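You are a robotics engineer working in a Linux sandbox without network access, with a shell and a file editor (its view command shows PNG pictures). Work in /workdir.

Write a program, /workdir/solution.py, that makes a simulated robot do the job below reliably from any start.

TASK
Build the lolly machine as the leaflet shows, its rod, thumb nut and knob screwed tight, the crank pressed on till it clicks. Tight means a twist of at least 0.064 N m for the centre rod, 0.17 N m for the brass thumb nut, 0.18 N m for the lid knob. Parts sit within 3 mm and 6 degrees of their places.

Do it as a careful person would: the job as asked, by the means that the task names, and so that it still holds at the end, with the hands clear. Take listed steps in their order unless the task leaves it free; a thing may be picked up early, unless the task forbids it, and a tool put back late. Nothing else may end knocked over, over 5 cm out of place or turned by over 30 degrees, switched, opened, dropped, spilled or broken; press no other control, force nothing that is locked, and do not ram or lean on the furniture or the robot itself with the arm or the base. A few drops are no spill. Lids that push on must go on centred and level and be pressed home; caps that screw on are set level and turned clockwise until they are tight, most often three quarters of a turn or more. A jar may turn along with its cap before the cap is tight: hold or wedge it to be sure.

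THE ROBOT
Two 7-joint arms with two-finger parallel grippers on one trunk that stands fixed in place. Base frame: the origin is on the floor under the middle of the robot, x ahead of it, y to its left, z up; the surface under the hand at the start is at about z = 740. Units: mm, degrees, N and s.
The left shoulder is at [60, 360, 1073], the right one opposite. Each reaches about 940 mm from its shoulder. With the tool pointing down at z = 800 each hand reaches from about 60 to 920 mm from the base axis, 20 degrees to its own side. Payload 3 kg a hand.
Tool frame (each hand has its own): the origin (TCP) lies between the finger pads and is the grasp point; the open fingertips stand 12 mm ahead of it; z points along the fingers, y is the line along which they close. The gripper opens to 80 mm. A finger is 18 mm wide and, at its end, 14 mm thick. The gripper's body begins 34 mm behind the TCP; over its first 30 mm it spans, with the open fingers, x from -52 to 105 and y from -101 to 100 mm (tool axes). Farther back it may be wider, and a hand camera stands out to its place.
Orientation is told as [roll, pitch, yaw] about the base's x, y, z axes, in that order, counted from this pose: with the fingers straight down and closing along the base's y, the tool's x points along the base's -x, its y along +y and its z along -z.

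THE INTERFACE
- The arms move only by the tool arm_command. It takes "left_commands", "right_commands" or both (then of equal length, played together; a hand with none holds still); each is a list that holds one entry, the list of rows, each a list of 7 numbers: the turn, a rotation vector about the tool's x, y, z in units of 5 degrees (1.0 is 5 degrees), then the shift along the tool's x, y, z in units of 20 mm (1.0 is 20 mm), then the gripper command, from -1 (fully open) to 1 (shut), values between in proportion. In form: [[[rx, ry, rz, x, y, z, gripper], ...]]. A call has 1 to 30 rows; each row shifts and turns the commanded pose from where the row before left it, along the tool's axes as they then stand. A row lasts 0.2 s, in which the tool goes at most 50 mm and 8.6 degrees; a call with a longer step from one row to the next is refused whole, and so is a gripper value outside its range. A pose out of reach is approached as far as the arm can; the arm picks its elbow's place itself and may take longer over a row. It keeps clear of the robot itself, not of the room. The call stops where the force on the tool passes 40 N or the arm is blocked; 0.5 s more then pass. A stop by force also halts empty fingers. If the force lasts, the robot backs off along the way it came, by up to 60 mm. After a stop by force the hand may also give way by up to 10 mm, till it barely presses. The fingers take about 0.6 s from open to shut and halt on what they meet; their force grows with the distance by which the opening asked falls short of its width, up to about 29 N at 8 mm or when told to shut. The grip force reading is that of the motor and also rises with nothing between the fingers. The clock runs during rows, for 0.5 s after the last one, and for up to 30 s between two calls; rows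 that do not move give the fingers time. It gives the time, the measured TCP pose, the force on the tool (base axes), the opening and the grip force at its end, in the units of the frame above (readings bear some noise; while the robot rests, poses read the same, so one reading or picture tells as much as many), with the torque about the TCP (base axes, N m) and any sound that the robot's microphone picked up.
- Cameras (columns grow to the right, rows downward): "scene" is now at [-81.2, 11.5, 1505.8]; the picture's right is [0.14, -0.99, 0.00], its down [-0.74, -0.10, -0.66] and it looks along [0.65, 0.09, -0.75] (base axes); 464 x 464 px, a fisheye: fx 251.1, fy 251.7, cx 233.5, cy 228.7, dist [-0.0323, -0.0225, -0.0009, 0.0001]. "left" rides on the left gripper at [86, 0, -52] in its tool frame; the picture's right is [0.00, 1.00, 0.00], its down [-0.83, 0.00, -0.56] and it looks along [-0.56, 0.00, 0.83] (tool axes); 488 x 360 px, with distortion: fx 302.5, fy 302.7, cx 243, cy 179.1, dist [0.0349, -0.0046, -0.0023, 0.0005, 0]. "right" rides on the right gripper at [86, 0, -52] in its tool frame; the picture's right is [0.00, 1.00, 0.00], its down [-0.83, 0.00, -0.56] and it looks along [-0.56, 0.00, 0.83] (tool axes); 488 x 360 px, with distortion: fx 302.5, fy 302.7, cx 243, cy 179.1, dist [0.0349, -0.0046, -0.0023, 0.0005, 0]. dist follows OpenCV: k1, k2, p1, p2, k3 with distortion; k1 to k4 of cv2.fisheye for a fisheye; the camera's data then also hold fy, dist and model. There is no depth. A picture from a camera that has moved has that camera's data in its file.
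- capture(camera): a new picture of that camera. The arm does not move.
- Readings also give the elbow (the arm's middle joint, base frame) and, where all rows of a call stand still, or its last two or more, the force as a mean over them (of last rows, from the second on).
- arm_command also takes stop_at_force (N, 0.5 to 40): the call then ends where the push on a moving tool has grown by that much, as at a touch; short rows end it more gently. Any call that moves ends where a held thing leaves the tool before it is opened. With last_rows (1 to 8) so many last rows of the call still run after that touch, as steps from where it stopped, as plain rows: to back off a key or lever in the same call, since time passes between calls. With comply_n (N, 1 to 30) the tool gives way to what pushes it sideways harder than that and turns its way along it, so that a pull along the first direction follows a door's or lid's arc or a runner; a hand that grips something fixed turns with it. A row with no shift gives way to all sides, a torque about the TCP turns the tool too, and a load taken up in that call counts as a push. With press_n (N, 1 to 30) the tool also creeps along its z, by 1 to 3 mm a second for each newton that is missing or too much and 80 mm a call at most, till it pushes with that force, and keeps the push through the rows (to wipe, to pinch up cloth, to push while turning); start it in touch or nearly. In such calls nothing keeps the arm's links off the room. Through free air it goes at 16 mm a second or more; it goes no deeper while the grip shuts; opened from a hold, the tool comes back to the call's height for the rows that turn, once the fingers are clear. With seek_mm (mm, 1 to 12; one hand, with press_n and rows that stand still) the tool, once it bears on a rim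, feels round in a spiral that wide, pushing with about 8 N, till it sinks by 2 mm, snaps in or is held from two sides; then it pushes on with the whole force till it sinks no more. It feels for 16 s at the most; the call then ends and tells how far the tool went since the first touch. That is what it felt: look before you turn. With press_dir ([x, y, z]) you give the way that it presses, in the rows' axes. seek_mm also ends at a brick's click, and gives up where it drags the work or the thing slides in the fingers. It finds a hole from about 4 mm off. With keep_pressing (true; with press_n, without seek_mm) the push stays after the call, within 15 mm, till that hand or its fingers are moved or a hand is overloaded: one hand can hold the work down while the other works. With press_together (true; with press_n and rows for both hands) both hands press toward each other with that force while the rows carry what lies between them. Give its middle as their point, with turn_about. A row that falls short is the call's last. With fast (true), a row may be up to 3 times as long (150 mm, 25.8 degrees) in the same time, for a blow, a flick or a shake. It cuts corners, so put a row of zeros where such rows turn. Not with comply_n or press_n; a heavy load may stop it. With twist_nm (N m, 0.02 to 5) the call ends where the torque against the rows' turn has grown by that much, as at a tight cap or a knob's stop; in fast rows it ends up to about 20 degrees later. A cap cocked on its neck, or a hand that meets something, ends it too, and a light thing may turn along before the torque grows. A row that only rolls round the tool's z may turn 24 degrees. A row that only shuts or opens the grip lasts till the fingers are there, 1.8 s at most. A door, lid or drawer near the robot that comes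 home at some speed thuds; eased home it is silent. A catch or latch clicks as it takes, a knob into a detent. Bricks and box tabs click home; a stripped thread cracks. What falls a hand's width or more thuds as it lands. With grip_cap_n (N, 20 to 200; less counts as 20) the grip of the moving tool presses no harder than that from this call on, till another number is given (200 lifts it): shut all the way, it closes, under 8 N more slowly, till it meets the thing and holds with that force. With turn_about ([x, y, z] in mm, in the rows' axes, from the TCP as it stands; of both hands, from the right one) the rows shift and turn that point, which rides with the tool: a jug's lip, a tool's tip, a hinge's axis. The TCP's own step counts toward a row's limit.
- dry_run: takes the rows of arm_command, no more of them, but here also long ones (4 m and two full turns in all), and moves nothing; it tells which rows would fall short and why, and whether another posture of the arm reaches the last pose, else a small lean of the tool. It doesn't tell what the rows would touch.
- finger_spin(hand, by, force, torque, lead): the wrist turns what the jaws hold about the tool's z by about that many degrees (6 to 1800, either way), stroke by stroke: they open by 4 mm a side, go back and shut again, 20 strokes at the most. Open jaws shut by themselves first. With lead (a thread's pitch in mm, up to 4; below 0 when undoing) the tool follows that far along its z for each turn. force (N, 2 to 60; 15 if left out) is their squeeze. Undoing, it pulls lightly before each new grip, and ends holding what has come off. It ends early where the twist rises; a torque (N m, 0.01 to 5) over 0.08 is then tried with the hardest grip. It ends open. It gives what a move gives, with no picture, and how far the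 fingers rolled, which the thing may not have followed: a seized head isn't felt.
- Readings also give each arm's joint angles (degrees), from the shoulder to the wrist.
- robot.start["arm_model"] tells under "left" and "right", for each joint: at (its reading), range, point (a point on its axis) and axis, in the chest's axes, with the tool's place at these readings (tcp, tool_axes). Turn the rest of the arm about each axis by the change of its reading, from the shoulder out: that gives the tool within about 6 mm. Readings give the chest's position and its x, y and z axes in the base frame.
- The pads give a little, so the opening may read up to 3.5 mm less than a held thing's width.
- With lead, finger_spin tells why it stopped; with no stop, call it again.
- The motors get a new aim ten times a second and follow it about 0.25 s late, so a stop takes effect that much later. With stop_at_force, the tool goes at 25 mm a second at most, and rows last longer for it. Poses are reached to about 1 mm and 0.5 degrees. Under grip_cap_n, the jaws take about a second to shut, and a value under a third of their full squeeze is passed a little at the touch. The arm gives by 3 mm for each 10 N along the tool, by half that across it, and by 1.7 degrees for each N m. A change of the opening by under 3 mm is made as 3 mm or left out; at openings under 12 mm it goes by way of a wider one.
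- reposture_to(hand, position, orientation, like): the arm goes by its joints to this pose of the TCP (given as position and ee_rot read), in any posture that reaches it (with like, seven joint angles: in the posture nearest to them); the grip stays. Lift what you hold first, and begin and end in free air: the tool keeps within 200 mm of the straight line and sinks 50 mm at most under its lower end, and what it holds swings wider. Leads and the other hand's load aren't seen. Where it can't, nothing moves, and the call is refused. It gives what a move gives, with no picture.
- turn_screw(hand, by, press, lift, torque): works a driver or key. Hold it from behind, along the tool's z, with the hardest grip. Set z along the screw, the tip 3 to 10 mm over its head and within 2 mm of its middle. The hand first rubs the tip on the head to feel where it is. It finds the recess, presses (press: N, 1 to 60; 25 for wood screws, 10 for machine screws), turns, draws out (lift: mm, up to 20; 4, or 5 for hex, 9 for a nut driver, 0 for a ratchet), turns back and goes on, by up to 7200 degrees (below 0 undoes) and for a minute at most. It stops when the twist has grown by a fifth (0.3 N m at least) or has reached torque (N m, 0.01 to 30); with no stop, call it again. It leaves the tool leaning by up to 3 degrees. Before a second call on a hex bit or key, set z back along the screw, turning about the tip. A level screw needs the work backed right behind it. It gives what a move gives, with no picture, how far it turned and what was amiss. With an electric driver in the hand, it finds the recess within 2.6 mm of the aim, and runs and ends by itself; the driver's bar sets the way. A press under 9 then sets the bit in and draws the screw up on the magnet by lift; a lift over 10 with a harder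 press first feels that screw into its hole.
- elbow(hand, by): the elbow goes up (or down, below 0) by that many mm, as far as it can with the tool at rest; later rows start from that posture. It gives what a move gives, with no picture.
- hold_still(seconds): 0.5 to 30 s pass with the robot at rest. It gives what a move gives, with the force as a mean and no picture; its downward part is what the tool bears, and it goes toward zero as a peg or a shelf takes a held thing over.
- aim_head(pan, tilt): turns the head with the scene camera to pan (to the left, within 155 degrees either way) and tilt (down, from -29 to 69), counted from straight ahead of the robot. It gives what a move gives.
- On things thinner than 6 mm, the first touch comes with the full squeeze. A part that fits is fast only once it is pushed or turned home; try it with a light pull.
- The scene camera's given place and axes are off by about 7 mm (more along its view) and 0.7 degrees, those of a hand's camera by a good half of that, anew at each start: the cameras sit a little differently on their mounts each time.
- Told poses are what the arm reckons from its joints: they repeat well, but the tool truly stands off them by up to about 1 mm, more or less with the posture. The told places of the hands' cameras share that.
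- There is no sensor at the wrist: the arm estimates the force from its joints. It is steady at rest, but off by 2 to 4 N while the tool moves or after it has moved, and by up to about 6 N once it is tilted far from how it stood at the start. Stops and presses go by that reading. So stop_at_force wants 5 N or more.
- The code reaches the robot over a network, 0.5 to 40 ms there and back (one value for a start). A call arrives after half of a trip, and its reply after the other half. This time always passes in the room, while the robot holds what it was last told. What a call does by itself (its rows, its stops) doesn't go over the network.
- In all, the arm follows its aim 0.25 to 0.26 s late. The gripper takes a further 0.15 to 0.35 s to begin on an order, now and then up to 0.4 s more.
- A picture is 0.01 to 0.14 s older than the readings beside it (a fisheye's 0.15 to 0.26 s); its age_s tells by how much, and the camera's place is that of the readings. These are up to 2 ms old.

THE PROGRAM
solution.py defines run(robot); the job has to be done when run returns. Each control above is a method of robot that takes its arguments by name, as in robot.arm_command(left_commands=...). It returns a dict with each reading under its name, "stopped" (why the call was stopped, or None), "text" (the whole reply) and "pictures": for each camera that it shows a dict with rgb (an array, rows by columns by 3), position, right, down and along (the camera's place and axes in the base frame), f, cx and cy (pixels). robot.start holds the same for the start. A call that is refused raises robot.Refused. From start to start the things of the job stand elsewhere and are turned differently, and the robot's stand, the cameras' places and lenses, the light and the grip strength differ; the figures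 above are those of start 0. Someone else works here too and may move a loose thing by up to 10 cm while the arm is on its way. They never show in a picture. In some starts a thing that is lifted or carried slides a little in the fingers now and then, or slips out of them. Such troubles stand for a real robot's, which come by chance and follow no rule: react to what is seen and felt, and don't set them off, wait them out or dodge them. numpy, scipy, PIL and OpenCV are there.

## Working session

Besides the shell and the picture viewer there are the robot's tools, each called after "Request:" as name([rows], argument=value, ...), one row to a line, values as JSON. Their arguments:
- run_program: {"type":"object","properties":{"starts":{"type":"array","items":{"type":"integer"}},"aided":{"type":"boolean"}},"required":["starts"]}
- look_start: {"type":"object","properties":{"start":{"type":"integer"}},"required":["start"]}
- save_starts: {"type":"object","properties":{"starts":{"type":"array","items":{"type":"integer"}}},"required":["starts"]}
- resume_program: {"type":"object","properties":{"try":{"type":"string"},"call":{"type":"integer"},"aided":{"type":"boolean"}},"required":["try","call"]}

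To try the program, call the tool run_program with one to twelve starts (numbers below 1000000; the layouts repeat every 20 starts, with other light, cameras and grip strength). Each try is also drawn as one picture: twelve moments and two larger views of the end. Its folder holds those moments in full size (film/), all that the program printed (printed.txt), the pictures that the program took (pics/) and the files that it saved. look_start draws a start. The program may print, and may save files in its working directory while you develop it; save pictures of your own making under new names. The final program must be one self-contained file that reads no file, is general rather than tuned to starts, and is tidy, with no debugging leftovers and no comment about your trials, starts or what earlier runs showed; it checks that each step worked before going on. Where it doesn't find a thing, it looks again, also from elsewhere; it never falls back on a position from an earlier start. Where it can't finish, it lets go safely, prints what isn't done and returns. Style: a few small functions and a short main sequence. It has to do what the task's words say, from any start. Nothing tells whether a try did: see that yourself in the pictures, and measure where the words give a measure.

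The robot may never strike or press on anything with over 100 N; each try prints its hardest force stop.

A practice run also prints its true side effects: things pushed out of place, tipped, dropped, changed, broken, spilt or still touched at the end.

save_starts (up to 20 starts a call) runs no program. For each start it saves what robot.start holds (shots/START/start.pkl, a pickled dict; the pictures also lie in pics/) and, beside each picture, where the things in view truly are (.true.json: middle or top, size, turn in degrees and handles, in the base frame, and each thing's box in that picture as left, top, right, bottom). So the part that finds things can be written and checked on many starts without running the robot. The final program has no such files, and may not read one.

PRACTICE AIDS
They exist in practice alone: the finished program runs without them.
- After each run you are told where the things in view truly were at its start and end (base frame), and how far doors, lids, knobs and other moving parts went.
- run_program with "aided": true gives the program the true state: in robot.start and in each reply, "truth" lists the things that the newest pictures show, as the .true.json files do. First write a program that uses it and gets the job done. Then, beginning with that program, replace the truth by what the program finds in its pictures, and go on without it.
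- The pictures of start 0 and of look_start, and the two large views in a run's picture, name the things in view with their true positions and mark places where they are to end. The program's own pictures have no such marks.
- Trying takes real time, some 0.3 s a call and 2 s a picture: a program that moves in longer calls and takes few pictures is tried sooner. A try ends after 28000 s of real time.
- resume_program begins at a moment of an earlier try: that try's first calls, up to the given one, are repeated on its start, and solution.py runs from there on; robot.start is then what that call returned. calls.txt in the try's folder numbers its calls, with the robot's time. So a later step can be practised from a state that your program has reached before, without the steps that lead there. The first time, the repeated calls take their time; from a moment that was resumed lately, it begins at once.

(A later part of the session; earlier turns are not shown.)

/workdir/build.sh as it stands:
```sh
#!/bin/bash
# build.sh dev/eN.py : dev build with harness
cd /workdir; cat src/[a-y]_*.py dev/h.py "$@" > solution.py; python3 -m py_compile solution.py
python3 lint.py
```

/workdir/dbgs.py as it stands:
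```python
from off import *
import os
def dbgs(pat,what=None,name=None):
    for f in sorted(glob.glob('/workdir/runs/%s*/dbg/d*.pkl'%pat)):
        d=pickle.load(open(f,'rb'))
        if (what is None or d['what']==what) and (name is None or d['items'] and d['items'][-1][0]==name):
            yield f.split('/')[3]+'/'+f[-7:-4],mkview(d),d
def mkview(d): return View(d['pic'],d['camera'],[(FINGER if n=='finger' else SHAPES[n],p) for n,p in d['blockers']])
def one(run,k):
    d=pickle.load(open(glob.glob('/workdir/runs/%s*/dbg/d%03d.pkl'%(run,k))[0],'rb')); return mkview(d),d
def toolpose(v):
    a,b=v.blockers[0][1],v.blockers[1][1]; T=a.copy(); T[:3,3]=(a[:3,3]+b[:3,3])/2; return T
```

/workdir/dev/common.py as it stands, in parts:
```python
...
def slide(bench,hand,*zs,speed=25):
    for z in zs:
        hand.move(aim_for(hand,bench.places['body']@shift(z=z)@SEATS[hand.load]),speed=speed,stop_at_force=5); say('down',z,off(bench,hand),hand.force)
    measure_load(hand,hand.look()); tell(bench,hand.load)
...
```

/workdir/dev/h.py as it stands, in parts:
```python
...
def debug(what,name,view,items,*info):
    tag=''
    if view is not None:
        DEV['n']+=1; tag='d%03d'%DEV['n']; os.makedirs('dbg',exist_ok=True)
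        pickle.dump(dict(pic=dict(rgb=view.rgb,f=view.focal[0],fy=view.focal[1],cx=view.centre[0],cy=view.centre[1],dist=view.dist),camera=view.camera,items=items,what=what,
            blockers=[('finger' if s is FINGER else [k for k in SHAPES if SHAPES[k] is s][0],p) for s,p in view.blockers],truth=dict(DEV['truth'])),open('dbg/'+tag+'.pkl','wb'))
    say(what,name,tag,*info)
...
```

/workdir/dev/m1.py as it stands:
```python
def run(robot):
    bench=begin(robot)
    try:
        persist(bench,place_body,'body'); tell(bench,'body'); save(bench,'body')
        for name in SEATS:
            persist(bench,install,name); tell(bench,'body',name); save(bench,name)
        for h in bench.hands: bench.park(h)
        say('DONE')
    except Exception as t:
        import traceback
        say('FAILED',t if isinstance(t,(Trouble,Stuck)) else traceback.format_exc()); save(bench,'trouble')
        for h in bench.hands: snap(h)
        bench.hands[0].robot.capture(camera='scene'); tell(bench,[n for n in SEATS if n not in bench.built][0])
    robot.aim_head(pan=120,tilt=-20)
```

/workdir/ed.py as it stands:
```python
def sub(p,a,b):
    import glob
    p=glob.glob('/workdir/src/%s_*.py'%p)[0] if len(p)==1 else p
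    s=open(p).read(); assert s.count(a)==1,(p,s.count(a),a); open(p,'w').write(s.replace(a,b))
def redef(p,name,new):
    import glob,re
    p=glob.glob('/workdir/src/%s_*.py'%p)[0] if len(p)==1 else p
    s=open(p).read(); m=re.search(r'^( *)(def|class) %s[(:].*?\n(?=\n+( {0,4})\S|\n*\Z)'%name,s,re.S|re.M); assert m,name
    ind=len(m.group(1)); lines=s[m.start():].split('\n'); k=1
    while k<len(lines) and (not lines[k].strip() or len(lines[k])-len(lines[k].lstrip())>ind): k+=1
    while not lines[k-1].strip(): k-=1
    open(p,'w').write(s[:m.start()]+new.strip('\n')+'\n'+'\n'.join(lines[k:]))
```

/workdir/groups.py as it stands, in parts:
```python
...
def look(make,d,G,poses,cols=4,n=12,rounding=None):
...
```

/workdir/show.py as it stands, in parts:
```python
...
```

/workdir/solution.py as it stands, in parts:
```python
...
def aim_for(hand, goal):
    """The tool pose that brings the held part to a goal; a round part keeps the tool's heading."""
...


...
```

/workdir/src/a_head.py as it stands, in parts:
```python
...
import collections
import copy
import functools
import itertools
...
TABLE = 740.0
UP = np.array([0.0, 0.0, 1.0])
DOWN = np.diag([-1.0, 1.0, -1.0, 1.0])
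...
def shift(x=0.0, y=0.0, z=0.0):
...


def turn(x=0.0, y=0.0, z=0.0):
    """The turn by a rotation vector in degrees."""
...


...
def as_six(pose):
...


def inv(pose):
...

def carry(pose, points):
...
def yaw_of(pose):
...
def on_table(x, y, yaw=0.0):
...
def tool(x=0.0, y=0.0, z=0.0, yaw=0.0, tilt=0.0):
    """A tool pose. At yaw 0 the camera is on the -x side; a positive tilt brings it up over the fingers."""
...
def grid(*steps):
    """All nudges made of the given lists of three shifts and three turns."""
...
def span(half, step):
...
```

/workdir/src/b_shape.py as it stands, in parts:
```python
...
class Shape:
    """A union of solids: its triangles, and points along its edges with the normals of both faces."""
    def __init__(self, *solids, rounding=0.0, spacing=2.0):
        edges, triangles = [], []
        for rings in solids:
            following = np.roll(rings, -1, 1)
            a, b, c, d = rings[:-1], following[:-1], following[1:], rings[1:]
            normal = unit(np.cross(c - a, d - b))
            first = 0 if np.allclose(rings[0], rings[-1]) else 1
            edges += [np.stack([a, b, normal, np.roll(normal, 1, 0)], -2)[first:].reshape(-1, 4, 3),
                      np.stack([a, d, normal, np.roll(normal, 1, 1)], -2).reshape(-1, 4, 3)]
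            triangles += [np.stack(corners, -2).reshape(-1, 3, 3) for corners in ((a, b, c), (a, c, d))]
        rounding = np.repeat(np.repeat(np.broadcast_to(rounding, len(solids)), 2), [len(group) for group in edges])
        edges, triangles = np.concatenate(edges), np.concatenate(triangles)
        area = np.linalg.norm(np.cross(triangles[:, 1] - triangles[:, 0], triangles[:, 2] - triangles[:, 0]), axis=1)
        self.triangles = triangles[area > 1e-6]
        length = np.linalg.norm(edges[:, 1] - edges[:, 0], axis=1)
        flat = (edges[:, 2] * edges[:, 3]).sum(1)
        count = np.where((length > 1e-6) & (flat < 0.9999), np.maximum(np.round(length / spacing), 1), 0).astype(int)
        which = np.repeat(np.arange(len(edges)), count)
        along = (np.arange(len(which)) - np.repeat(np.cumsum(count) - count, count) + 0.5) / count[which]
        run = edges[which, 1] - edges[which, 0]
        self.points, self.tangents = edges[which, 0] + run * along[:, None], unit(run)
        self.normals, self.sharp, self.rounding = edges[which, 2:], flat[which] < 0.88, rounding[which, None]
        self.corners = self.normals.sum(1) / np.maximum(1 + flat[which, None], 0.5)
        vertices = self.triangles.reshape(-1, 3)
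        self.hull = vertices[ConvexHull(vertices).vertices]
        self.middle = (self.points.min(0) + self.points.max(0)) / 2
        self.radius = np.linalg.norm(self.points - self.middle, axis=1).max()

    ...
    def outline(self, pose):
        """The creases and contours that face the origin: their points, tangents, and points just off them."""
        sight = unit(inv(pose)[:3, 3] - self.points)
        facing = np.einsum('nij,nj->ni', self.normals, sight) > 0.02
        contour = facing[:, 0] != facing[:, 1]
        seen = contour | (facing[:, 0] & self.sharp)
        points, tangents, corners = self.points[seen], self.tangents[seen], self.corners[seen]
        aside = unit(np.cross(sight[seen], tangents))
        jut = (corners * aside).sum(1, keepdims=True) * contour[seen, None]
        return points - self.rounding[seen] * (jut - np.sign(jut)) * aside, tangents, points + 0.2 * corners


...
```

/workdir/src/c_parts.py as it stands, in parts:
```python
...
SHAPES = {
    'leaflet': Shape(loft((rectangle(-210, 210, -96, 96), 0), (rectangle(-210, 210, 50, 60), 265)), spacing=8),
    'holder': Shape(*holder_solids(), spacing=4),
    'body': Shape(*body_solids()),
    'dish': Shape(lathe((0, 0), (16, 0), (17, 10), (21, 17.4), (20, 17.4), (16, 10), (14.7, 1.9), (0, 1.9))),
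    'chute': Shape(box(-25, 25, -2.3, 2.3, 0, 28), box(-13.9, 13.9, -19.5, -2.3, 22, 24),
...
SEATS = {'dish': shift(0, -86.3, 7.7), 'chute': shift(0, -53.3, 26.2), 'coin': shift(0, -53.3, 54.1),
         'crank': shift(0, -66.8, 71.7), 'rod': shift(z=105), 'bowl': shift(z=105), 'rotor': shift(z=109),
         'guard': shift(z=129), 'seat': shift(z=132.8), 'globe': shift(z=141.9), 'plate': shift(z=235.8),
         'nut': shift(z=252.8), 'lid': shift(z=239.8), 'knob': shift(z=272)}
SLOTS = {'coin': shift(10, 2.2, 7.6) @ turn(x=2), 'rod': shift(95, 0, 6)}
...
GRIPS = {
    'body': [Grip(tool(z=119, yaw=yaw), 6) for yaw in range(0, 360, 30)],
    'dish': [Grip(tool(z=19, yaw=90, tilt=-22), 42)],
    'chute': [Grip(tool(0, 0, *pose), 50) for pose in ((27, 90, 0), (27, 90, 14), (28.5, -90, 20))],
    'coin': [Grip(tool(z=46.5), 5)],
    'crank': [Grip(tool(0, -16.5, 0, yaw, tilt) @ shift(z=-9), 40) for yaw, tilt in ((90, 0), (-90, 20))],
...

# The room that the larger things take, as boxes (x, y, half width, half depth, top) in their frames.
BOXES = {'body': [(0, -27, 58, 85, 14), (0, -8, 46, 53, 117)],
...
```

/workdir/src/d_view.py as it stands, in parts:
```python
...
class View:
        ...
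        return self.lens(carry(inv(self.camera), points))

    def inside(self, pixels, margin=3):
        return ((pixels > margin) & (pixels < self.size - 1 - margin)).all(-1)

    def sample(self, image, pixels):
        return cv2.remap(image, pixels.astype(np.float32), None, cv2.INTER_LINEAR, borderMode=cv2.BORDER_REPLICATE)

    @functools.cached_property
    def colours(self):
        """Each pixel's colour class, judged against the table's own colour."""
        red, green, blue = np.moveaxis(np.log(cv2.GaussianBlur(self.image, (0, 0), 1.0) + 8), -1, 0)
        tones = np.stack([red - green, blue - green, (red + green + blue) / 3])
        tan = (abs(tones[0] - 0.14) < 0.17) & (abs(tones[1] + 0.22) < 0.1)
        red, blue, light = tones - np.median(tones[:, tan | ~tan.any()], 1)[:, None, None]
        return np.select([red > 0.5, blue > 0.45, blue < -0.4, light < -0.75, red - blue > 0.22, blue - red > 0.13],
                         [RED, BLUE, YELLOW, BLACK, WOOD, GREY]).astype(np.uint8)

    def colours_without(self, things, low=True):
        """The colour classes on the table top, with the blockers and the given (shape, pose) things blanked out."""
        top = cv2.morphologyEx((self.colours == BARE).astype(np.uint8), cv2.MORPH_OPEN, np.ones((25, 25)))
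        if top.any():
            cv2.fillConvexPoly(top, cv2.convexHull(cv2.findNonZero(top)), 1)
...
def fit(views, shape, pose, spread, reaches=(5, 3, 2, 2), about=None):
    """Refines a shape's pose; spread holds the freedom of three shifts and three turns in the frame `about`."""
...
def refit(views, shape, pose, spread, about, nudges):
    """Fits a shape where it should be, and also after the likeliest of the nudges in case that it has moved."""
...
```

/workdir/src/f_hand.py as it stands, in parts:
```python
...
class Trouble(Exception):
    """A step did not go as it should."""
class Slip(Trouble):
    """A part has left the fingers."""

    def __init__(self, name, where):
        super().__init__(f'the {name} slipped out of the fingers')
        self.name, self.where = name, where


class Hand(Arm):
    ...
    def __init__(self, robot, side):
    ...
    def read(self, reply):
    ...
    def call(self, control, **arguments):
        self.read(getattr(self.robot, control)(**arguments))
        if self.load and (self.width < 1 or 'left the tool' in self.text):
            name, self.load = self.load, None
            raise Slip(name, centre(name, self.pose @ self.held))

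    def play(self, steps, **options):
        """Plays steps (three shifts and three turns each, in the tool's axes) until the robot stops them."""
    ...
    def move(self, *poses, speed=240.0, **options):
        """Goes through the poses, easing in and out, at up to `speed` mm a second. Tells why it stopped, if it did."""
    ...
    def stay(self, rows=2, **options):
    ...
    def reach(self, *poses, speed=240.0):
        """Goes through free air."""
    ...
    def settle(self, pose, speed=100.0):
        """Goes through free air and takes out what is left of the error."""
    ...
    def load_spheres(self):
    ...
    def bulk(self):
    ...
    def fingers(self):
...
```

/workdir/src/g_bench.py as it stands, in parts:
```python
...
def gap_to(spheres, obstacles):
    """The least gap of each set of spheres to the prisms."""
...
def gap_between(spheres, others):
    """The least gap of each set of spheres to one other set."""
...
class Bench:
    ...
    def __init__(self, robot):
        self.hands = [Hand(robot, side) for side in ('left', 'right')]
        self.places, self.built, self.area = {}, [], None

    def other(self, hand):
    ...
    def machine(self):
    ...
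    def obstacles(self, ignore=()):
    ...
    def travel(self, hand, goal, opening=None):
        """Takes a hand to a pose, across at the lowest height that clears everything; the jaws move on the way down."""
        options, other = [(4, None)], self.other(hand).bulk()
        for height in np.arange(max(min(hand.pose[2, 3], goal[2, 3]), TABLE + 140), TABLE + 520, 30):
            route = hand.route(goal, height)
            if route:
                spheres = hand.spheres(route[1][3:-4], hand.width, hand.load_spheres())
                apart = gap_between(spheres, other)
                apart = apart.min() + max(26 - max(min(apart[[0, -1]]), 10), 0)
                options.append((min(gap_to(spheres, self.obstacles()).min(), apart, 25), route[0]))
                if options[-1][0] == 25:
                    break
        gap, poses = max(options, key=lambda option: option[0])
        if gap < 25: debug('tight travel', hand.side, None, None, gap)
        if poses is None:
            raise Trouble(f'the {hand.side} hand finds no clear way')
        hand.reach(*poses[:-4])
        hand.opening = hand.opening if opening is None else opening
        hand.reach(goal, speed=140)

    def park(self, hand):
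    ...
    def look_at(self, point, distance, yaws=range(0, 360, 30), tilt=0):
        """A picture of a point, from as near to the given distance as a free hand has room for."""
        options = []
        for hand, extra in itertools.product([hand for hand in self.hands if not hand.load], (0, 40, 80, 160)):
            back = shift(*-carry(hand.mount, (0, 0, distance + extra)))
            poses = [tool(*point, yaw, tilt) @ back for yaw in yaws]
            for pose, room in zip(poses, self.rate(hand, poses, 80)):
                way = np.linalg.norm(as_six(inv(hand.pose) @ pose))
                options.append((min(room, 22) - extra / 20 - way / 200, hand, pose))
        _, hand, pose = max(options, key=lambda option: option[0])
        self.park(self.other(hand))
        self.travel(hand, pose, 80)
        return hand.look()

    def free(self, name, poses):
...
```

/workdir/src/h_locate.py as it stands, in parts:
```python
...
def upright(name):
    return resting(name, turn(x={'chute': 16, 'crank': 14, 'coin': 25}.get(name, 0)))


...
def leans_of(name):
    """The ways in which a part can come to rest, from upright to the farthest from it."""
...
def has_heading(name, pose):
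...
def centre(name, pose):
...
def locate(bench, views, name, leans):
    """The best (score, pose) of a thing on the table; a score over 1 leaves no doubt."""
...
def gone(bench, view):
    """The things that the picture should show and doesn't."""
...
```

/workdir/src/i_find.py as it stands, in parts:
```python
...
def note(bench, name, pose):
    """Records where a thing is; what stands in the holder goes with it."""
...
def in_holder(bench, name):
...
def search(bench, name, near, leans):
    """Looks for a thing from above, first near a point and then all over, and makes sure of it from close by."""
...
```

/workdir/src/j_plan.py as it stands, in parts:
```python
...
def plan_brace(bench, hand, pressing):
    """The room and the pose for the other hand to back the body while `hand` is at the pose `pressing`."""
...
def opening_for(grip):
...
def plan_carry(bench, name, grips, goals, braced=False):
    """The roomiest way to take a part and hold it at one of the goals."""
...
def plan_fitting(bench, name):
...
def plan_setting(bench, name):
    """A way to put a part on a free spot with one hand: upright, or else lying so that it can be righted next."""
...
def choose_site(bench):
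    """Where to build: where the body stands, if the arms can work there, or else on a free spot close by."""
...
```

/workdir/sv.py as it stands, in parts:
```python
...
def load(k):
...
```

```bash
cd /workdir && cp -r src old/src_034 && python3 - <<'E'
from ed import *
sub('b',"""        edges, triangles = [], []
        for rings in solids:""","""        self.solids, edges, triangles = solids, [], []
        for rings in solids:""")
sub('b',"""        rounding = np.repeat(np.repeat(np.broadcast_to(rounding, len(solids)), 2), [len(group) for group in edges])
""","")
sub('b',"flat[which] < 0.88, rounding[which, None]","flat[which] < 0.88, rounding")
sub('b',"self.rounding[seen] *","self.rounding *")
sub('c',"for yaw in range(0, 360, 30)],","for yaw in (0, 180, 20, -20, 160, 200)],")
sub('c',"""# The room that the larger""","""
@functools.cache
def machine_shape(*parts):
    return Shape(*SHAPES['body'].solids, *(carry(SEATS[name], solid) for name in parts for solid in SHAPES[name].solids))


# The room that the larger""")
sub('h',"'coin': 25}","'coin': 20}")
sub('f',"""        self.read(getattr(self.robot, control)(**arguments))
""","""        try:
            self.read(getattr(self.robot, control)(**arguments))
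        except self.robot.Refused as refusal:
            raise Trouble(f'the robot refused a move: {refusal}') from refusal
""")
sub('g',"""        hand.reach(*poses[:-4])
""","""        hand.reach(*poses[:-4], speed=80 if hand.load == 'body' else 240)
""")
E
cat > src/k_handle.py <<'E'
def measure(bench, views, name):
    """Refines the place of a part that is about to be taken; the last picture must still show it there."""
    place, shape = bench.places[name], SHAPES[name]
    lean, heading = 2 * (name == 'rod' and in_holder(bench, name)), has_heading(name, place)
    nudges = grid(span(8, 1), span(8, 1), [0], [0], [0], span(12 * heading, 3))
    pose, edges = refit(views, shape, place, (3, 3, 0.1, lean, lean, 4 * heading), shift(*place[:3, 3]), nudges)
    last = fit(views[-1:], shape, pose, (0.1, 0.1), (2,))[1]
    debug('measure', name, views[-1], [(name, pose)], as_six(inv(place) @ pose), edges, last, gone(bench, views[-1]))
    if last < 0.25:
        raise Trouble(f'the {name} is not where it was')
    bench.places[name] = pose


def measure_load(hand, view, spread=(0.08, 0.5, 1.5, 0.5, 0.5, 0.5)):
    """Finds how the load sits in the fingers; a larger slide is believed only if it fits the picture far better."""
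    name, expected = hand.load, hand.pose @ hand.held
    about = shift(*hand.pose[:3, 3]) @ turn(z=yaw_of(hand.pose @ DOWN))
    nudges = np.r_[grid(span(6, 1), [0], np.arange(-10, 5), [0], span(18, 3)), grid([0], [0], [0], span(6, 2), span(6, 2), span(24, 2))]
    kept = fit([view], SHAPES[name], expected, spread, (8, 5, 3, 2, 2), about)
    slid = refit([view], SHAPES[name], expected, (1, 0.5, 1, 2, 2, 2), about, nudges)
    pose, edges = slid if slid[1] > 1.5 * kept[1] else kept
    debug('load', name, view, [(name, pose)], as_six(inv(about) @ pose @ inv(expected) @ about), kept[1], slid[1], hand.width, 'SLID' * (pose is slid[0]))
    hand.held = inv(hand.pose) @ pose
    view.blockers.append((SHAPES[name], pose))


def grasp(bench, name, plan):
    hand, grip, views = plan.hand, plan.grip, []
    bench.places[name] = plan.place
    bench.park(bench.other(hand))
    bench.travel(hand, shift(z=65) @ plan.place @ grip.pose, 80)
    for height in 25, 0:
        views.append(hand.look())
        measure(bench, views, name)
        hand.opening, goal = opening_for(grip), bench.places[name] @ grip.pose
        if hand.move(shift(z=height) @ goal, speed=60, stop_at_force=8):
            raise Trouble(f'something is in the way of the {name}')
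    hand.settle(goal)
    hand.grip(0)
    debug('gripped', name, None, None, hand.width, grip.width, hand.force)
    if hand.width < 1 or abs(hand.width - grip.width) > 3.5:
        hand.grip(opening_for(grip))
        raise Trouble(f'the fingers missed the {name}')
    hand.origin = bench.places.pop(name)
    hand.load, hand.held = name, inv(hand.pose) @ hand.origin
    measure_load(hand, hand.look(), (1.5, 1, 0.08, 0.5, 0.3, 1))


def take(bench, name, plan):
    grasp(bench, name, plan)
    plan.hand.reach(shift(z=45 if name in SLOTS else 20) @ plan.hand.pose, speed=80)


def release(bench, hand):
    """Opens the fingers a little, and notes where that leaves the load."""
    name, hand.load = hand.load, None
    bench.places[name] = hand.pose @ hand.held
    hand.grip(min(float(hand.width) + (4.5 if name == 'coin' else 10), 80))


def lift_off(hand):
    hand.reach(shift(z=30) @ hand.pose, speed=80)


def set_down(bench, hand, goal):
    """Puts the load on the table, or back in the holder."""
    name = hand.load
    bench.park(bench.other(hand))
    bench.travel(hand, shift(z=45 if name in SLOTS else 25) @ goal @ inv(hand.held))
    measure_load(hand, hand.look())
    hand.reach(aim_for(hand, shift(z=40 if name in SLOTS else 20) @ goal), speed=50)
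    hand.move(aim_for(hand, shift(z=-5) @ goal), speed=25, stop_at_force=14 if name == 'body' else 5)
    debug('set down', name, None, None, as_six(inv(goal) @ hand.pose @ hand.held), hand.force)
    release(bench, hand)
    bench.places[name] = goal
    lift_off(hand)


# ---------------------------------------------------------------- building

E
cat > src/l_build.py <<'E'
# How far from its seat each part is lined up; and, if the hand can't follow it all the way, from where it is let slide.
STARTS = dict(dish=20, chute=66, coin=38, crank=14, rod=20, bowl=195, rotor=191, guard=171, seat=170, globe=160, plate=65,
              nut=47, lid=61, knob=27)
SLIDES = {'chute': 42, 'coin': 13, 'rotor': 62, 'guard': 48}
Thread = collections.namedtuple('Thread', 'pitch turns torque')
THREADS = {'rod': Thread(1.0, 6, 0.11), 'nut': Thread(1.25, 6, 0.25), 'knob': Thread(1.25, 3, 0.26)}


def measure_machine(bench, view):
    body, nudges = bench.places['body'], grid(span(12, 1.5), span(12, 1.5), [0], [0], [0], span(12, 3))
    pose, edges = refit([view], machine_shape(*bench.built), body, (3, 3, 0, 0, 0, 2), body, nudges)
    debug('machine', '', view, [(n, pose @ inv(body) @ p) for n, p in bench.machine().items()], as_six(inv(body) @ pose)[[0, 1, 5]], edges)
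    if edges < 0.24:
        raise Trouble('the machine is not where it was')
    bench.places['body'] = pose


def way_in(bench, name):
    """The frame at a part's seat whose z points back along the way that the part goes in."""
    return bench.places['body'] @ SEATS[name] @ turn(x=90 * (name == 'crank'))


def offset(bench, name, pose):
    """How far a part is beside its way in, and how far along it from its seat."""
    return (inv(way_in(bench, name)) @ pose)[:3, 3]


def before_seat(bench, name, gap, aside=(0, 0)):
    return shift(*way_in(bench, name)[:3, :3] @ (*aside, gap)) @ bench.places['body'] @ SEATS[name]


def line_up(bench, hand, gap):
    """Holds the load at a gap from its seat, going by a picture that shows both."""
    view = hand.look()
    measure_load(hand, view)
    measure_machine(bench, view)
    hand.settle(aim_for(hand, before_seat(bench, hand.load, gap)))


def fetch(bench, name):
    make_ready(bench, name)
    plan = plan_fitting(bench, name)
    debug('plan', name, None, None, plan.hand.side, plan.take, plan.put, [grip is plan.grip for grip in GRIPS[name]].index(True))
    take(bench, name, plan)
    bench.travel(plan.hand, shift(*STARTS[name] * way_in(bench, name)[:3, 2] + 15 * UP) @ plan.goal @ plan.grip.pose)
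    line_up(bench, plan.hand, STARTS[name])
    return plan.hand


def feed_in(bench, hand):
    """Brings the load to its seat or its thread; where it catches, it backs off and tries a little to the side."""
    name, caught, misses = hand.load, np.inf, 0
    end = THREADS[name].pitch * THREADS[name].turns if name in THREADS else SLIDES.get(name, 0)
    for _ in range(32):
        gap = offset(bench, name, hand.pose @ hand.held)[2]
        debug('fed', name, None, None, offset(bench, name, hand.pose @ hand.held), hand.force, misses)
        if gap < end + (12 if name in SLIDES else 3):
            return
        misses, caught = (0 if gap < caught - 3 else misses + 1), min(gap, caught)
        aside = carry(turn(z=137.5 * misses), (0.55 * misses ** 0.5, 0, 0))[:2]
        hand.reach(shift(*4 * way_in(bench, name)[:3, 2]) @ hand.pose, speed=50)
        if misses % 6 == 0:
            line_up(bench, hand, gap + 4)
        hand.settle(aim_for(hand, before_seat(bench, name, gap + 4, aside)))
        hand.move(aim_for(hand, before_seat(bench, name, SLIDES.get(name, end - 6), aside)), speed=25, stop_at_force=5)
    raise Trouble(f'the {name} does not go in')


def slot_in(bench, hand):
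    """Enters a plate corner first, along the slot's back wall, and lowers it as far as the fingers can follow."""
    corner = [(-17.5, -2, 4, 11), (-17.5, -2, -4.5, 11), (-17.5, 1, -4.5, 11), (-25.2, 1, -4.5, 11),
              (-25.8, 1, -5, 6), (-25.8, 0.6, -6, 3), (-25, 0, -8, 0)]
    name = hand.load
    for _ in range(3):
        line_up(bench, hand, STARTS[name])
        mouth = bench.places['body'] @ shift(0, -53.4, 82)
        path = [aim_for(hand, mouth @ shift(x, y, z) @ turn(y=-lean) @ shift(x=25)) for x, y, z, lean in corner]
        hand.settle(path[0])
        if not any(hand.move(pose, speed=25, stop_at_force=10) for pose in path[1:]):
            hand.move(aim_for(hand, before_seat(bench, name, SLIDES[name])), speed=25, stop_at_force=8)
        debug('slotted', name, None, None, offset(bench, name, hand.pose @ hand.held), hand.force)
        if not hand.stopped:
            return
        hand.reach(shift(z=12) @ hand.pose, speed=50)
    raise Trouble(f'the {name} does not enter its slot')


def brace(bench, hand):
    """Backs the body with the other hand's fingertips."""
    other, back = bench.other(hand), bench.places['body'][:3, 1]
    room, pose = plan_brace(bench, hand, aim_for(hand, before_seat(bench, 'crank', 0)))
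    debug('brace', '', None, None, room, as_six(inv(bench.places['body']) @ pose @ inv(DOWN)))
    bench.travel(other, shift(*25 * back) @ pose, 0)
    other.move(shift(*-2 * back) @ pose, speed=15, stop_at_force=5)


def push_till_click(hand, way, reach):
    """Pushes in small steps, then eases off; tells whether there was a click."""
    start, clicked = hand.pose, False
    for _ in range(reach):
        hand.play([np.r_[2 * way @ hand.pose[:3, :3], 0, 0, 0]])
        debug('push', '', None, None, (hand.pose - start)[:3, 3] @ way, hand.force @ way, hand.force)
        clicked = 'snap' in hand.text
        if clicked or hand.stopped or hand.force @ way < -33 or (hand.pose - start)[:3, 3] @ way > reach:
            break
    hand.stay(2, press_n=1, press_dir=list(way @ hand.pose[:3, :3]))
    return clicked


def press_on(bench, hand):
    """Pushes the crank on its shaft until it clicks: in the grip, or if it slides there, with the shut fingers."""
    brace(bench, hand)
    feed_in(bench, hand)
    back, other, holding = bench.places['body'][:3, 1], bench.other(hand), hand.pose
    clicked = 'snap' in hand.text or push_till_click(hand, back, 11)
    release(bench, hand)
    if not clicked:
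        hand.reach(shift(*-28 * back - 7 * UP) @ holding, speed=60)
        hand.grip(0)
        clicked = push_till_click(hand, back, 36)
        hand.reach(shift(*-10 * back) @ hand.pose, speed=60)
    if clicked:
        bench.loose.remove('crank')
    lift_off(hand)
    other.reach(shift(*25 * back) @ other.pose, speed=80)
    bench.park(other)


def tighten(bench, hand):
    """Screws the load down until the twist is reached twice running."""
    name, thread, tight = hand.load, THREADS[hand.load], 0
    x, y, lowest = hand.pose[:3, 3] - offset(bench, name, hand.pose @ hand.held) * UP
    bench.places[name], hand.load, opening = hand.pose @ hand.held, None, float(hand.width) + 10
    for _ in range(thread.turns + 3):
        try:
            hand.call('finger_spin', hand=hand.side, by=45 if tight else 720, force=25, torque=thread.torque, lead=thread.pitch)
            tight = (tight + 1) * ('rose to the torque' in hand.text)
            debug('spun', name, None, None, as_six(inv(shift(x, y, lowest)) @ hand.pose @ DOWN), hand.joints[6])
            if 'nothing' in hand.text:
                raise Trouble(f'the fingers lost the {name}')
        finally:
            hand.grip(opening)
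        if tight == 2:
            return bench.loose.remove(name)
        hand.settle(tool(x, y, max(hand.pose[2, 3], lowest), yaw_of(hand.pose @ DOWN)))
    raise Trouble(f'the {name} does not get tight')


def view_machine(bench, name, sides=(-1, 1)):
    """A picture of a part's seat, from in front if it is there, which also brings the machine's place up to date."""
    seat = SEATS.get(name, shift(y=-1))
    yaws = 90 + np.outer(sides, np.arange(10, 50 if seat[1, 3] else 180, 15)).ravel()
    view = bench.look_at(centre(name, bench.places['body'] @ seat), 165 + SHAPES[name].radius, yaw_of(bench.places['body']) + yaws)
    masked = copy.copy(view)
    masked.blockers = view.blockers + [(SHAPES[name], bench.places['body'] @ seat)] * (name in SEATS)
    measure_machine(bench, masked)
    return view


def inspect(bench, name):
    """Looks for a part at its seat or on its way in, from several sides; tells its gap from the seat if it is there."""
    for sides in (-1, 1), [-1], [1]:
        view = view_machine(bench, name, sides)
        view.blockers.append((machine_shape(*bench.built), bench.places['body']))
        nudges = grid([0], [0], np.arange(0, SLIDES.get(name, 0) + 12, 0.5))
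        pose, edges = refit([view], SHAPES[name], before_seat(bench, name, 0), (0.1, 0.1, 2, 0.5, 0.5), way_in(bench, name), nudges)
        debug('inspect', name, view, [*bench.machine().items(), (name, pose)], as_six(inv(before_seat(bench, name, 0)) @ pose), edges)
        if edges > 0.4:
            bench.places[name] = pose
            return offset(bench, name, pose)[2]
    return None


def make_ready(bench, name):
    """Moves a part until it stands upright where a hand has room to take it."""
    for _ in range(4):
        standing = in_holder(bench, name) or bench.places[name][2, :3] @ upright(name)[2, :3] > 0.99
        room = plan_fitting(bench, name).take if standing else -99
        plan = room < 0 and not in_holder(bench, name) and plan_setting(bench, name)
        if room < 0: debug('not ready', name, None, None, standing, room, bench.places[name][2, :3], plan and (plan.hand.side, plan.take, plan.put))
        if not plan and room > -12:
            return
        if not plan:
            break
        take(bench, name, plan)
        set_down(bench, plan.hand, plan.goal)
        search(bench, name, centre(name, plan.goal), leans_of(name))
    raise Stuck(f'the {name} lies so that no hand can take it')


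def in_machine(bench, name):
    return np.hypot(*offset(bench, name, bench.places[name])[:2]) < 8 and offset(bench, name, bench.places[name])[2] < STARTS[name]


def accept(bench, name, gap):
    """Counts a part as fitted if it is seen at its seat and, where it has to be, is fastened."""
    if gap is not None and abs(gap) < 2.8 and name not in bench.loose:
        del bench.places[name]
        bench.built.append(name)
    return name in bench.built


def install(bench, name):
    if in_machine(bench, name):
        plan = plan_fitting(bench, name)
        hand = plan.hand
        grasp(bench, name, plan._replace(place=shift(*(bench.places[name] - plan.goal)[:3, 3]) @ plan.goal))
    else:
        hand = fetch(bench, name)
    if name == 'crank':
        press_on(bench, hand)
    else:
        (slot_in if name in ('chute', 'coin') else feed_in)(bench, hand)
        (tighten if name in THREADS else release)(bench, hand)
        lift_off(hand)
    if not accept(bench, name, inspect(bench, name)):
        raise Trouble(f'the {name} is not fast in its place')


def place_body(bench, name):
    site = choose_site(bench)
    if site is not bench.places[name]:
        plan = plan_carry(bench, name, GRIPS[name], site[None])
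        take(bench, name, plan)
        set_down(bench, plan.hand, site)
    view_machine(bench, name)


class Stuck(Exception):
    """There is no way to go on."""


def empty_hands(bench):
    for hand in bench.hands:
        if hand.load:
            set_down(bench, hand, hand.origin)


def take_stock(bench, name):
    """Frees the hands and finds the machine and a part again; tells whether the part has ended up fitted."""
    empty_hands(bench)
    try:
        view_machine(bench, 'body')
    except Trouble:
        search(bench, 'body', bench.places['body'][:3, 3], [upright('body')])
    if name == 'body':
        return False
    near = centre(name, bench.places[name])
    gap = inspect(bench, name) if np.hypot(*(near - centre(name, before_seat(bench, name, 0)))[:2]) < 15 else None
    if gap is None:
        search(bench, name, near, leans_of(name))
    return accept(bench, name, gap)


def persist(bench, step, name):
    """Carries out a step; after trouble it takes stock and tries again."""
    for attempt in range(8):
        try:
            if not (attempt and take_stock(bench, name)):
                step(bench, name)
            return
        except Trouble as trouble:
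            debug('TROUBLE', str(trouble), None, None, getattr(trouble, 'pose', np.eye(4))[:3, 3])
            if isinstance(trouble, Slip):
                bench.places[trouble.name] = on_table(*centre(trouble.name, trouble.pose)[:2]) @ upright(trouble.name)
    raise Stuck(f'the {name} could not be fitted')

E
python3 - <<'E'
from ed import *
sub('f',"""    def __init__(self, name, where):
        super().__init__(f'the {name} slipped out of the fingers')
        self.name, self.where = name, where""","""    def __init__(self, name, pose):
        super().__init__(f'the {name} slipped out of the fingers')
        self.name, self.pose = name, pose""")
sub('f',"raise Slip(name, centre(name, self.pose @ self.held))","raise Slip(name, self.pose @ self.held)")
sub('g',"self.places, self.built, self.area = {}, [], None","self.places, self.built, self.area = {}, [], None\n        self.loose = {'crank', *THREADS}")
E
grep -n "" src/i_find.py | sed -n 60,80p
```

```text
60:def search(bench, name, near, leans):
61:    """Looks for a thing from above, first near a point and then all over, and makes sure of it from close by."""
62:    spots = [(x, y, TABLE) for x in (380, 560, 740) for y in (-420, -140, 140, 420)]
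63:    for spot in [(*near[:2], TABLE), *sorted(spots, key=lambda spot: np.hypot(*(spot - near)[:2]))]:
64:        views = [bench.look_at(spot, 380, tilt=20)]
65:        score, pose = locate(bench, views, name, leans)
66:        debug('search', name, views[0], [(name, pose)] * (pose is not None), score)
67:        if score > 0.55:
68:            distance = min(130 + 2 * SHAPES[name].radius, 340)
69:            views += [bench.look_at(centre(name, pose), distance, span(60, 30) + side, 5) for side in (-75, 75)]
70:            score, pose = locate(bench, views, name, leans)
71:            for view in views[1:]: debug('closer', name, view, [(name, pose)] * (pose is not None), score)
72:            if score > 0.85:
73:                return note(bench, name, pose)
74:    raise Trouble(f'the {name} is nowhere to be seen')
75:
76:
77:def find_things(bench):
78:    views = {hand: survey(bench, hand) for hand in bench.hands[::-1]}
79:    for hand in views:
80:        centre_camera(hand, views[hand])
```

```bash
cd /workdir && python3 - <<'E'
from ed import *
redef('g','travel','''
    def way(self, hand, goal):
        """The poses on a hand's way to a goal, across at the lowest height that clears everything; None if none does."""
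        options, other = [(4, None)], self.other(hand).bulk()
        for height in np.arange(max(min(hand.pose[2, 3], goal[2, 3]), TABLE + 140), TABLE + 520, 30):
            route = hand.route(goal, height)
            if route:
                spheres = hand.spheres(route[1][3:-4], hand.width, hand.load_spheres())
                apart = gap_between(spheres, other)
                apart = apart.min() + max(26 - max(min(apart[[0, -1]]), 10), 0)
                options.append((min(gap_to(spheres, self.obstacles()).min(), apart, 25), route[0]))
                if options[-1][0] == 25:
                    break
        if options[-1][0] < 25: debug('tight travel', hand.side, None, None, max(option[0] for option in options))
        return max(options, key=lambda option: option[0])[1]

    def travel(self, hand, goal, opening=None):
        """Takes a hand to a pose; the jaws move on the way down."""
        poses = self.way(hand, goal)
        if poses is None:
            raise Trouble(f'the {hand.side} hand finds no clear way')
        hand.reach(*poses[:-4], speed=80 if hand.load == 'body' else 240)
        hand.opening = hand.opening if opening is None else opening
        hand.reach(goal, speed=140)
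''')
sub('g',"""        _, hand, pose = max(options, key=lambda option: option[0])
        self.park(self.other(hand))
        self.travel(hand, pose, 80)
        return hand.look()
""","""        for _, hand, pose in sorted([option for option in options if option[0] > -10], key=lambda option: -option[0]):
            self.park(self.other(hand))
            if self.way(hand, pose) is not None:
                self.travel(hand, pose, 80)
                return hand.look()
        raise Trouble('no camera can be brought to look there')
""")
redef('i','search','''
def spot(bench, name, point, leans):
    """Looks for a thing around a point from above, and makes sure of it from close by; tells whether it is there."""
    views = [bench.look_at((*point[:2], TABLE), 380, tilt=20)]
    score, pose = locate(bench, views, name, leans)
    debug('search', name, views[0], [(name, pose)] * (pose is not None), score)
    if score > 0.55:
        distance = min(130 + 2 * SHAPES[name].radius, 340)
        views += [bench.look_at(centre(name, pose), distance, span(60, 30) + side, 5) for side in (-75, 75)]
        score, pose = locate(bench, views, name, leans)
        for view in views[1:]: debug('closer', name, view, [(name, pose)] * (pose is not None), score)
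    if score > 0.85:
        note(bench, name, pose)
    return score > 0.85


def search(bench, name, near, leans):
    """Finds a thing on the table, looking first near a point and then all over."""
    points = np.array([(x, y) for x in (380, 560, 740) for y in (-420, -140, 140, 420)])
    for point in [near, *points[np.hypot(*(points - near[:2]).T).argsort()]]:
        with contextlib.suppress(Trouble):
            if spot(bench, name, point, leans):
                return
    raise Trouble(f'the {name} is nowhere to be seen')


def search_holder(bench, name):
    """Finds the holder again and tells whether a part stands in it."""
    search(bench, 'holder', bench.places['holder'][:3, 3], [upright('holder')])
    slot = bench.places['holder'] @ SLOTS[name]
    views = [bench.look_at(centre(name, slot), 260, span(60, 30) + side) for side in (-75, 75)]
    pose, edges = refit(views, SHAPES[name], slot, (2, 2, 0.5, 2, 2, 2), slot, grid(span(4, 1), span(4, 1)))
    for view in views: debug('slot', name, view, [(name, pose)], as_six(inv(slot) @ pose), edges)
    if edges > 0.36:
        bench.places[name] = slot
    return edges > 0.36
''')
sub('a',"import copy\n","import contextlib\nimport copy\n")
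sub('l',"    if gap is None:\n        search(bench, name, near, leans_of(name))","    if gap is None and not (name in SLOTS and search_holder(bench, name)):\n        search(bench, name, near, leans_of(name))")
E
cat off.py | head -30; ./build.sh dev/m1.py
cat > tmp/s5.py <<'E'
from dbgs import *
import time
rows=collections.defaultdict(list)
for f,v,d in dbgs(os.environ.get('R','03[34]_start10[16]'),'machine'):
    names=[n for n,p in d['items']][1:]; body=d['items'][0][1]; t0=time.time()
    sh=machine_shape(*names)
    nudges = grid(span(12, 1.5), span(12, 1.5), [0], [0], [0], span(12, 3))
    p,e=refit([v],sh,body,(3,3,0,0,0,2),body,nudges); dt=time.time()-t0
    b2=body@shift(7,-6)@turn(z=6); p2,e2=refit([v],sh,b2,(3,3,0,0,0,2),b2,nudges)
    b3=body@shift(-25,22)@turn(z=10); p3,e3=refit([v],sh,b3,(3,3,0,0,0,2),b3,nudges)
    print(f[1:3]+f[9:],(['body']+names)[-1],[n for n,_ in d['blockers'][2:]],'%.2f %s | %.2f %s | far %.2f  %.1fs'%(e,as_six(inv(body)@p)[[0,1,5]].round(1),e2,as_six(inv(p)@p2)[[0,1,5]].round(1),e3,dt))
E
OMP_NUM_THREADS=1 python3 - < tmp/s5.py | grep -v refit > tmp/o.txt; grep -v 34101 tmp/o.txt | awk 'NR%2==0'
```

```text
import glob,pickle,time,sys,types
exec(''.join(open(f).read() for f in sorted(glob.glob('/workdir/src/[a-y]_*.py'))))
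np.set_printoptions(suppress=True,linewidth=200,precision=1)
from tools import montage
import dimfit as _d
true_pose,survey_data,NAMES=_d.true_pose,_d.survey,_d.NAMES
LAY=pickle.load(open('/workdir/tmp/layouts.pkl','rb'))
def debug(*a): pass
def mkbench(k):
    r=types.SimpleNamespace(start=pickle.load(open('/workdir/shots/%d/start.pkl'%k,'rb')))
    b=Bench(r); b.places={n:true_pose(t) for n,t in LAY[k].items()}; return b
UNDEFINED aim_for in set_down
UNDEFINED aim_for in line_up
UNDEFINED aim_for in feed_in
UNDEFINED aim_for in slot_in
UNDEFINED aim_for in brace
33101/011 body ['dish'] 0.44 [-0.  0. -0.] | 0.44 [-0.  0. -0.] | far 0.09  0.0s
33101/014 dish [] 0.60 [ 0.1 -0.4 -0.1] | 0.60 [-0. -0.  0.] | far 0.16  0.1s
33101/021 dish ['chute'] 0.48 [-0.2 -0.3  0.1] | 0.48 [ 0.  0. -0.] | far 0.15  0.1s
33101/027 chute ['coin'] 0.55 [0.  0.  0.1] | 0.54 [ 0. -0.  0.] | far 0.11  0.1s
33101/030 coin [] 0.54 [ 0.   0.2 -0.1] | 0.53 [0. 0. 0.] | far 0.18  0.1s
33101/037 coin ['crank'] 0.47 [ 0.1 -0.1 -0.1] | 0.48 [-0.1 -0.1  0.1] | far 0.18  0.1s
33101/043 crank ['rod'] 0.53 [-0.  -0.1  0.1] | 0.52 [0. 0. 0.] | far 0.14  0.1s
33101/047 crank ['rod'] 0.54 [ 0.   0.1 -0.2] | 0.54 [-0. -0.  0.] | far 0.13  0.0s
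33101/049 crank [] 0.57 [-0.   0.1 -0. ] | 0.56 [ 0. -0. -0.] | far 0.14  0.1s
33101/051 crank [] 0.52 [ 0.  -0.  -0.1] | 0.51 [-0. -0.  0.] | far 0.24  0.1s
33101/057 rod ['bowl'] 0.62 [0.1 0.4 0.1] | 0.42 [ 0.1 -8.6  0.4] | far 0.24  0.0s
33101/060 bowl [] 0.52 [ 0.4 -0.  -0.2] | 0.52 [-0.  0.  0.] | far 0.15  0.1s
33101/067 bowl ['rotor'] 0.52 [0.7 0.6 0.4] | 0.20 [ 5.4 -7.   5.6] | far 0.15  0.0s
33101/071 bowl ['rotor'] 0.53 [ 0.  -0.  -0.2] | 0.28 [ 5.4 -5.6  7. ] | far 0.12  0.0s
33101/077 rotor ['guard'] 0.50 [-0.1  0.1 -0.3] | 0.27 [ 7.6 -5.4  6.3] | far 0.23  0.0s
33101/081 rotor ['guard'] 0.45 [0.2 0.5 0.1] | 0.28 [ 8.2 -7.2  5.7] | far 0.16  0.1s
33101/084 guard [] 0.58 [ 0.1 -0.1 -0.2] | 0.58 [ 0.  -0.1  0.1] | far 0.22  0.1s
33101/091 guard ['seat'] 0.47 [-0.  0. -0.] | 0.45 [ 1.3 -0.3  2.2] | far 0.13  0.1s
33101/097 seat ['globe'] 0.43 [-0.   0.2  0.3] | 0.41 [ 0.2 -0.  -0.5] | far 0.26  0.1s
33101/100 globe [] 0.45 [ 0.   0.  -0.2] | 0.45 [ 0.  0. -0.] | far 0.17  0.1s
34106/014 body ['dish'] 0.34 [-0. -0. -0.] | 0.30 [-0.1 -1.2  0.1] | far 0.06  0.1s
34106/017 dish [] 0.46 [-0.1 -0.1  0.2] | 0.46 [-0.  0. -0.] | far 0.19  0.1s
34106/024 dish ['chute'] 0.51 [ 0.1 -0.3 -0. ] | 0.48 [-0.2 -0.4  0.4] | far 0.10  0.1s
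34106/030 chute ['coin'] 0.47 [-0.  -0.   0.2] | 0.48 [-0. -0.  0.] | far 0.08  0.1s
34106/033 coin [] 0.44 [0.  0.1 0.1] | 0.45 [ 0.  0. -0.] | far 0.12  0.1s
34106/046 coin ['crank'] 0.44 [ 0.1 -0.4 -0. ] | 0.42 [ 0.1 -0.  -0.1] | far 0.15  0.1s
34106/052 crank ['rod'] 0.57 [-0.   0.5  0. ] | 0.58 [ 0.  0. -0.] | far 0.11  0.0s
34106/055 crank [] 0.50 [ 0.   0.9 -0.1] | 0.50 [-0.  0.  0.] | far 0.11  0.1s
34106/057 crank [] 0.49 [-0.   0.1 -0.3] | 0.48 [-0. -0.  0.] | far 0.09  0.0s
34106/059 rod [] 0.46 [-0.1  0.1 -0.1] | 0.47 [-0.  0.  0.] | far 0.24  0.1s
34106/066 rod ['bowl'] 0.39 [ 0.3  0.3 -0.1] | 0.31 [ 7.1 -5.1  7.3] | far 0.22  0.1s
34106/072 bowl ['rotor'] 0.48 [0.3 0.1 0. ] | 0.15 [ 5.4 -6.4  6.6] | far 0.15  0.0s
34106/075 rotor [] 0.51 [-0.  -0.3  0.4] | 0.52 [-0.  0.  0.] | far 0.12  0.1s
34106/082 rotor ['guard'] 0.44 [0.1 0.3 0.3] | 0.45 [ 0.1 -2.5 -0.6] | far 0.19  0.0s
34106/085 guard [] 0.53 [-0.  0. -0.] | 0.51 [-0.  -0.   0.2] | far 0.14  0.1s
34106/092 guard ['seat'] 0.42 [0.1 0.1 0.9] | 0.43 [0.2 0.  0.1] | far 0.16  0.1s
34106/098 seat ['globe'] 0.00 [ 0. -0. -0.] | 0.00 [ 7. -6.  6.] | far 0.00  0.0s
34106/102 seat ['globe'] 0.00 [ 0. -0. -0.] | 0.00 [ 7. -6.  6.] | far 0.12  0.0s
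34106/105 globe [] 0.39 [ 0.8 -0.4 -0.4] | 0.38 [ 0.3 -0.  -1.3] | far 0.12  0.1s
34106/112 globe ['plate'] 0.32 [-0.1 -0.3 -2.2] | 0.28 [ 1.2 -2.6  3.5] | far 0.11  0.1s
34106/118 plate ['nut'] 0.40 [ 0.2  0.1 -0.2] | 0.39 [ 0.1  0.5 -1.2] | far 0.10  0.1s
34106/122 plate ['nut'] 0.33 [-0.   0.1 -0.1] | 0.18 [ 6.2 -5.4  7.3] | far 0.14  0.1s
34106/124 plate [] 0.43 [-7.2 -4.6  7.6] | 0.27 [ 1.5  3.  -1.2] | far 0.12  0.1s
34106/126 plate [] 0.08 [-0.5  0.1 -2. ] | 0.11 [ 6.9 -5.7  7.3] | far 0.13  0.1s
34106/128 plate [] 0.23 [-12.4   5.    0.9] | 0.14 [ 19.  -10.5   4.9] | far 0.21  0.1s
34106/130 plate [] 0.10 [ 0.8  1.8 -0.8] | 0.11 [ 7.3 -7.6  6.2] | far 0.11  0.1s
34106/132 plate [] 0.20 [ 0.1  0.5 -0.2] | 0.14 [ 8.9 -6.5  5.9] | far 0.18  0.1s
```

```bash
cd /workdir && python3 show.py 034_start106 3 1.0 98:r 112:r 118:r 033_start101/97:r 72:r 118
```

```text
(no output)
```

View /workdir/tmp/m.png

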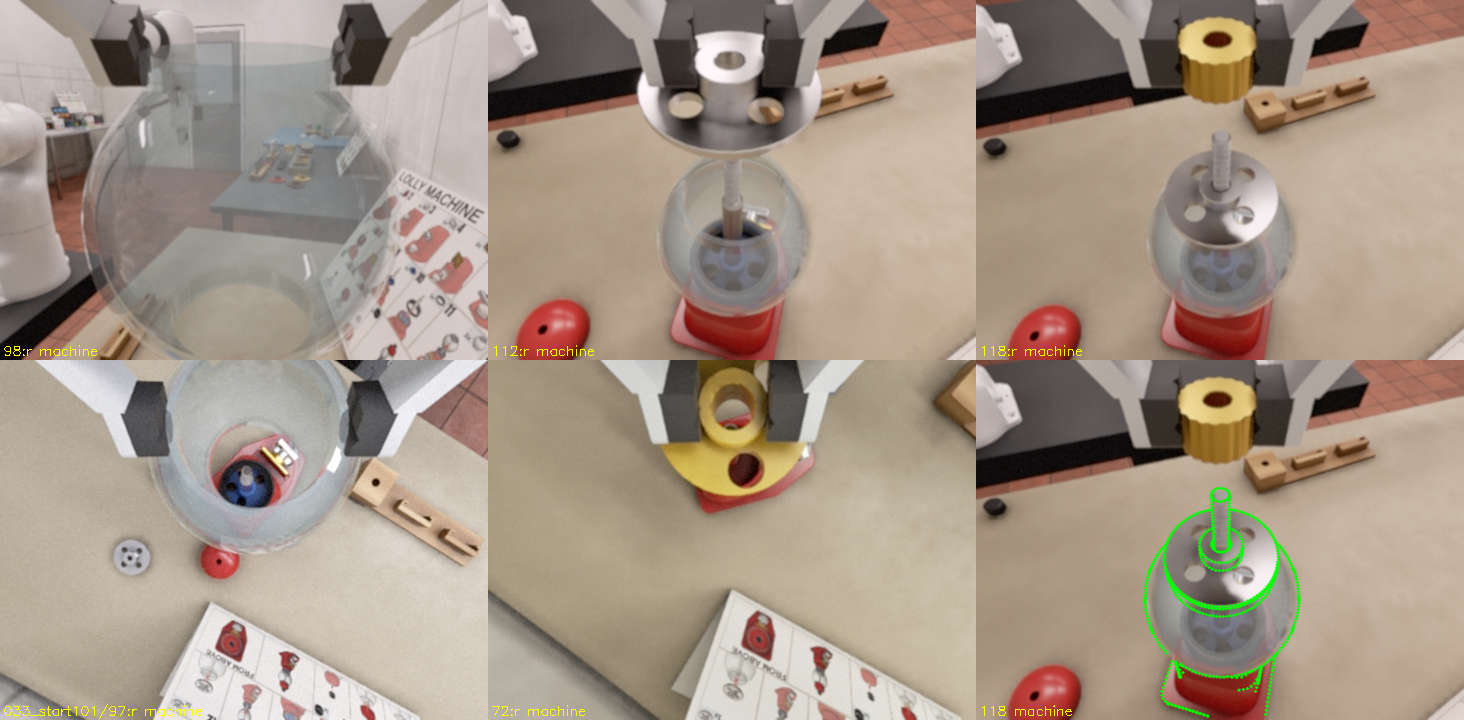

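```bash
cd /workdir && for r in 033_start101 034_start106; do grep -B1 " lowered " runs/$r/log.txt | grep -E "lowered|TOUCH" | sed 's/^\[[^]]*\] *//; s/> arm_command stopped in row/T/; s/(.* hand): TOUCH//' | paste -sd' ' | sed 's/lowered/\n/g' | cut -c1-90; done
```

```text
T 6  
 dish  [0.08 0.07 0.19] [ 0.  -0.5  0. ] T 4  
 rod  [-0.22  0.16 10.92] [ 0.5  1.1 -1.2] T 4  
 rod  [-0.43  0.58  6.42] [ 2.5 -0.8  0.5] T 11  
 bowl  [0.08 0.19 0.1 ] [-1.8  1.   3. ] T 20  
 rotor  [  1.03  -0.02 104.84] [-0.9 -1.4  1.5] T 8  
 rotor  [-0.32  0.14 78.12] [-5.3 -1.7 -0.4] T 4  
 rotor  [ 0.34 -0.07 76.5 ] [-4.6 -2.   2.2] 
 rotor  [ 0.36 -1.16 61.12] [-4.1 -0.5 -0.5] T 16  
 guard  [  0.26   0.59 101.63] [-2.1  0.9  2.3] T 11  
 guard  [-0.18 -0.51 64.21] [-0.2 -1.9 -0.5] 
 guard  [-0.53 -0.71 47.68] [-2.3  0.7  1.8] T 6  
 seat  [-0.44  0.75 -0.28] [ 0.9 -0.4  0.4] T 4  
 globe  [0.79 0.58 0.53] [-2.   0.6  1. ]
T 6  
 dish  [ 0.03  0.44 -0.38] [-2.2  1.5  3.1] T 5  
 rod  [-0.66 -0.22  6.1 ] [-0.7  1.6  0.8] T 11  
 bowl  [-0.3   0.05 -0.51] [1.9 0.6 0.8] 
 rotor  [-0.78  0.91 62.66] [0.8 1.7 0.6] T 16  
 guard  [  0.61   0.71 102.52] [0.3 1.8 1.8] 
 guard  [-0.8   0.09 47.89] [-0.3  2.7  0.6] T 6  
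 seat  [0.75 1.45 1.12] [1.  2.  0.3] T 7  
 globe  [ -0.23  -0.43 135.62] [-2.4  1.7 -2.1] T 12  
 globe  [ 1.16  0.69 88.13] [-1.1  3.5 -1.6] T 20  
 globe  [-0.21  0.23  0.23] [-1.9  0.6 -2.3] T 15  
 plate  [-0.1   0.09  0.48] [0.7 1.8 2.3] T 5  
 nut  [ 0.26  0.39 34.  ] [-1.  0.  2.] T 3  
 nut  [-0.46 -0.52 33.79] [-1.2 -0.5 -0.4] T 3  
 nut  [-6.8  -7.21  6.29] [-1.8 -0.1  3.3]
```

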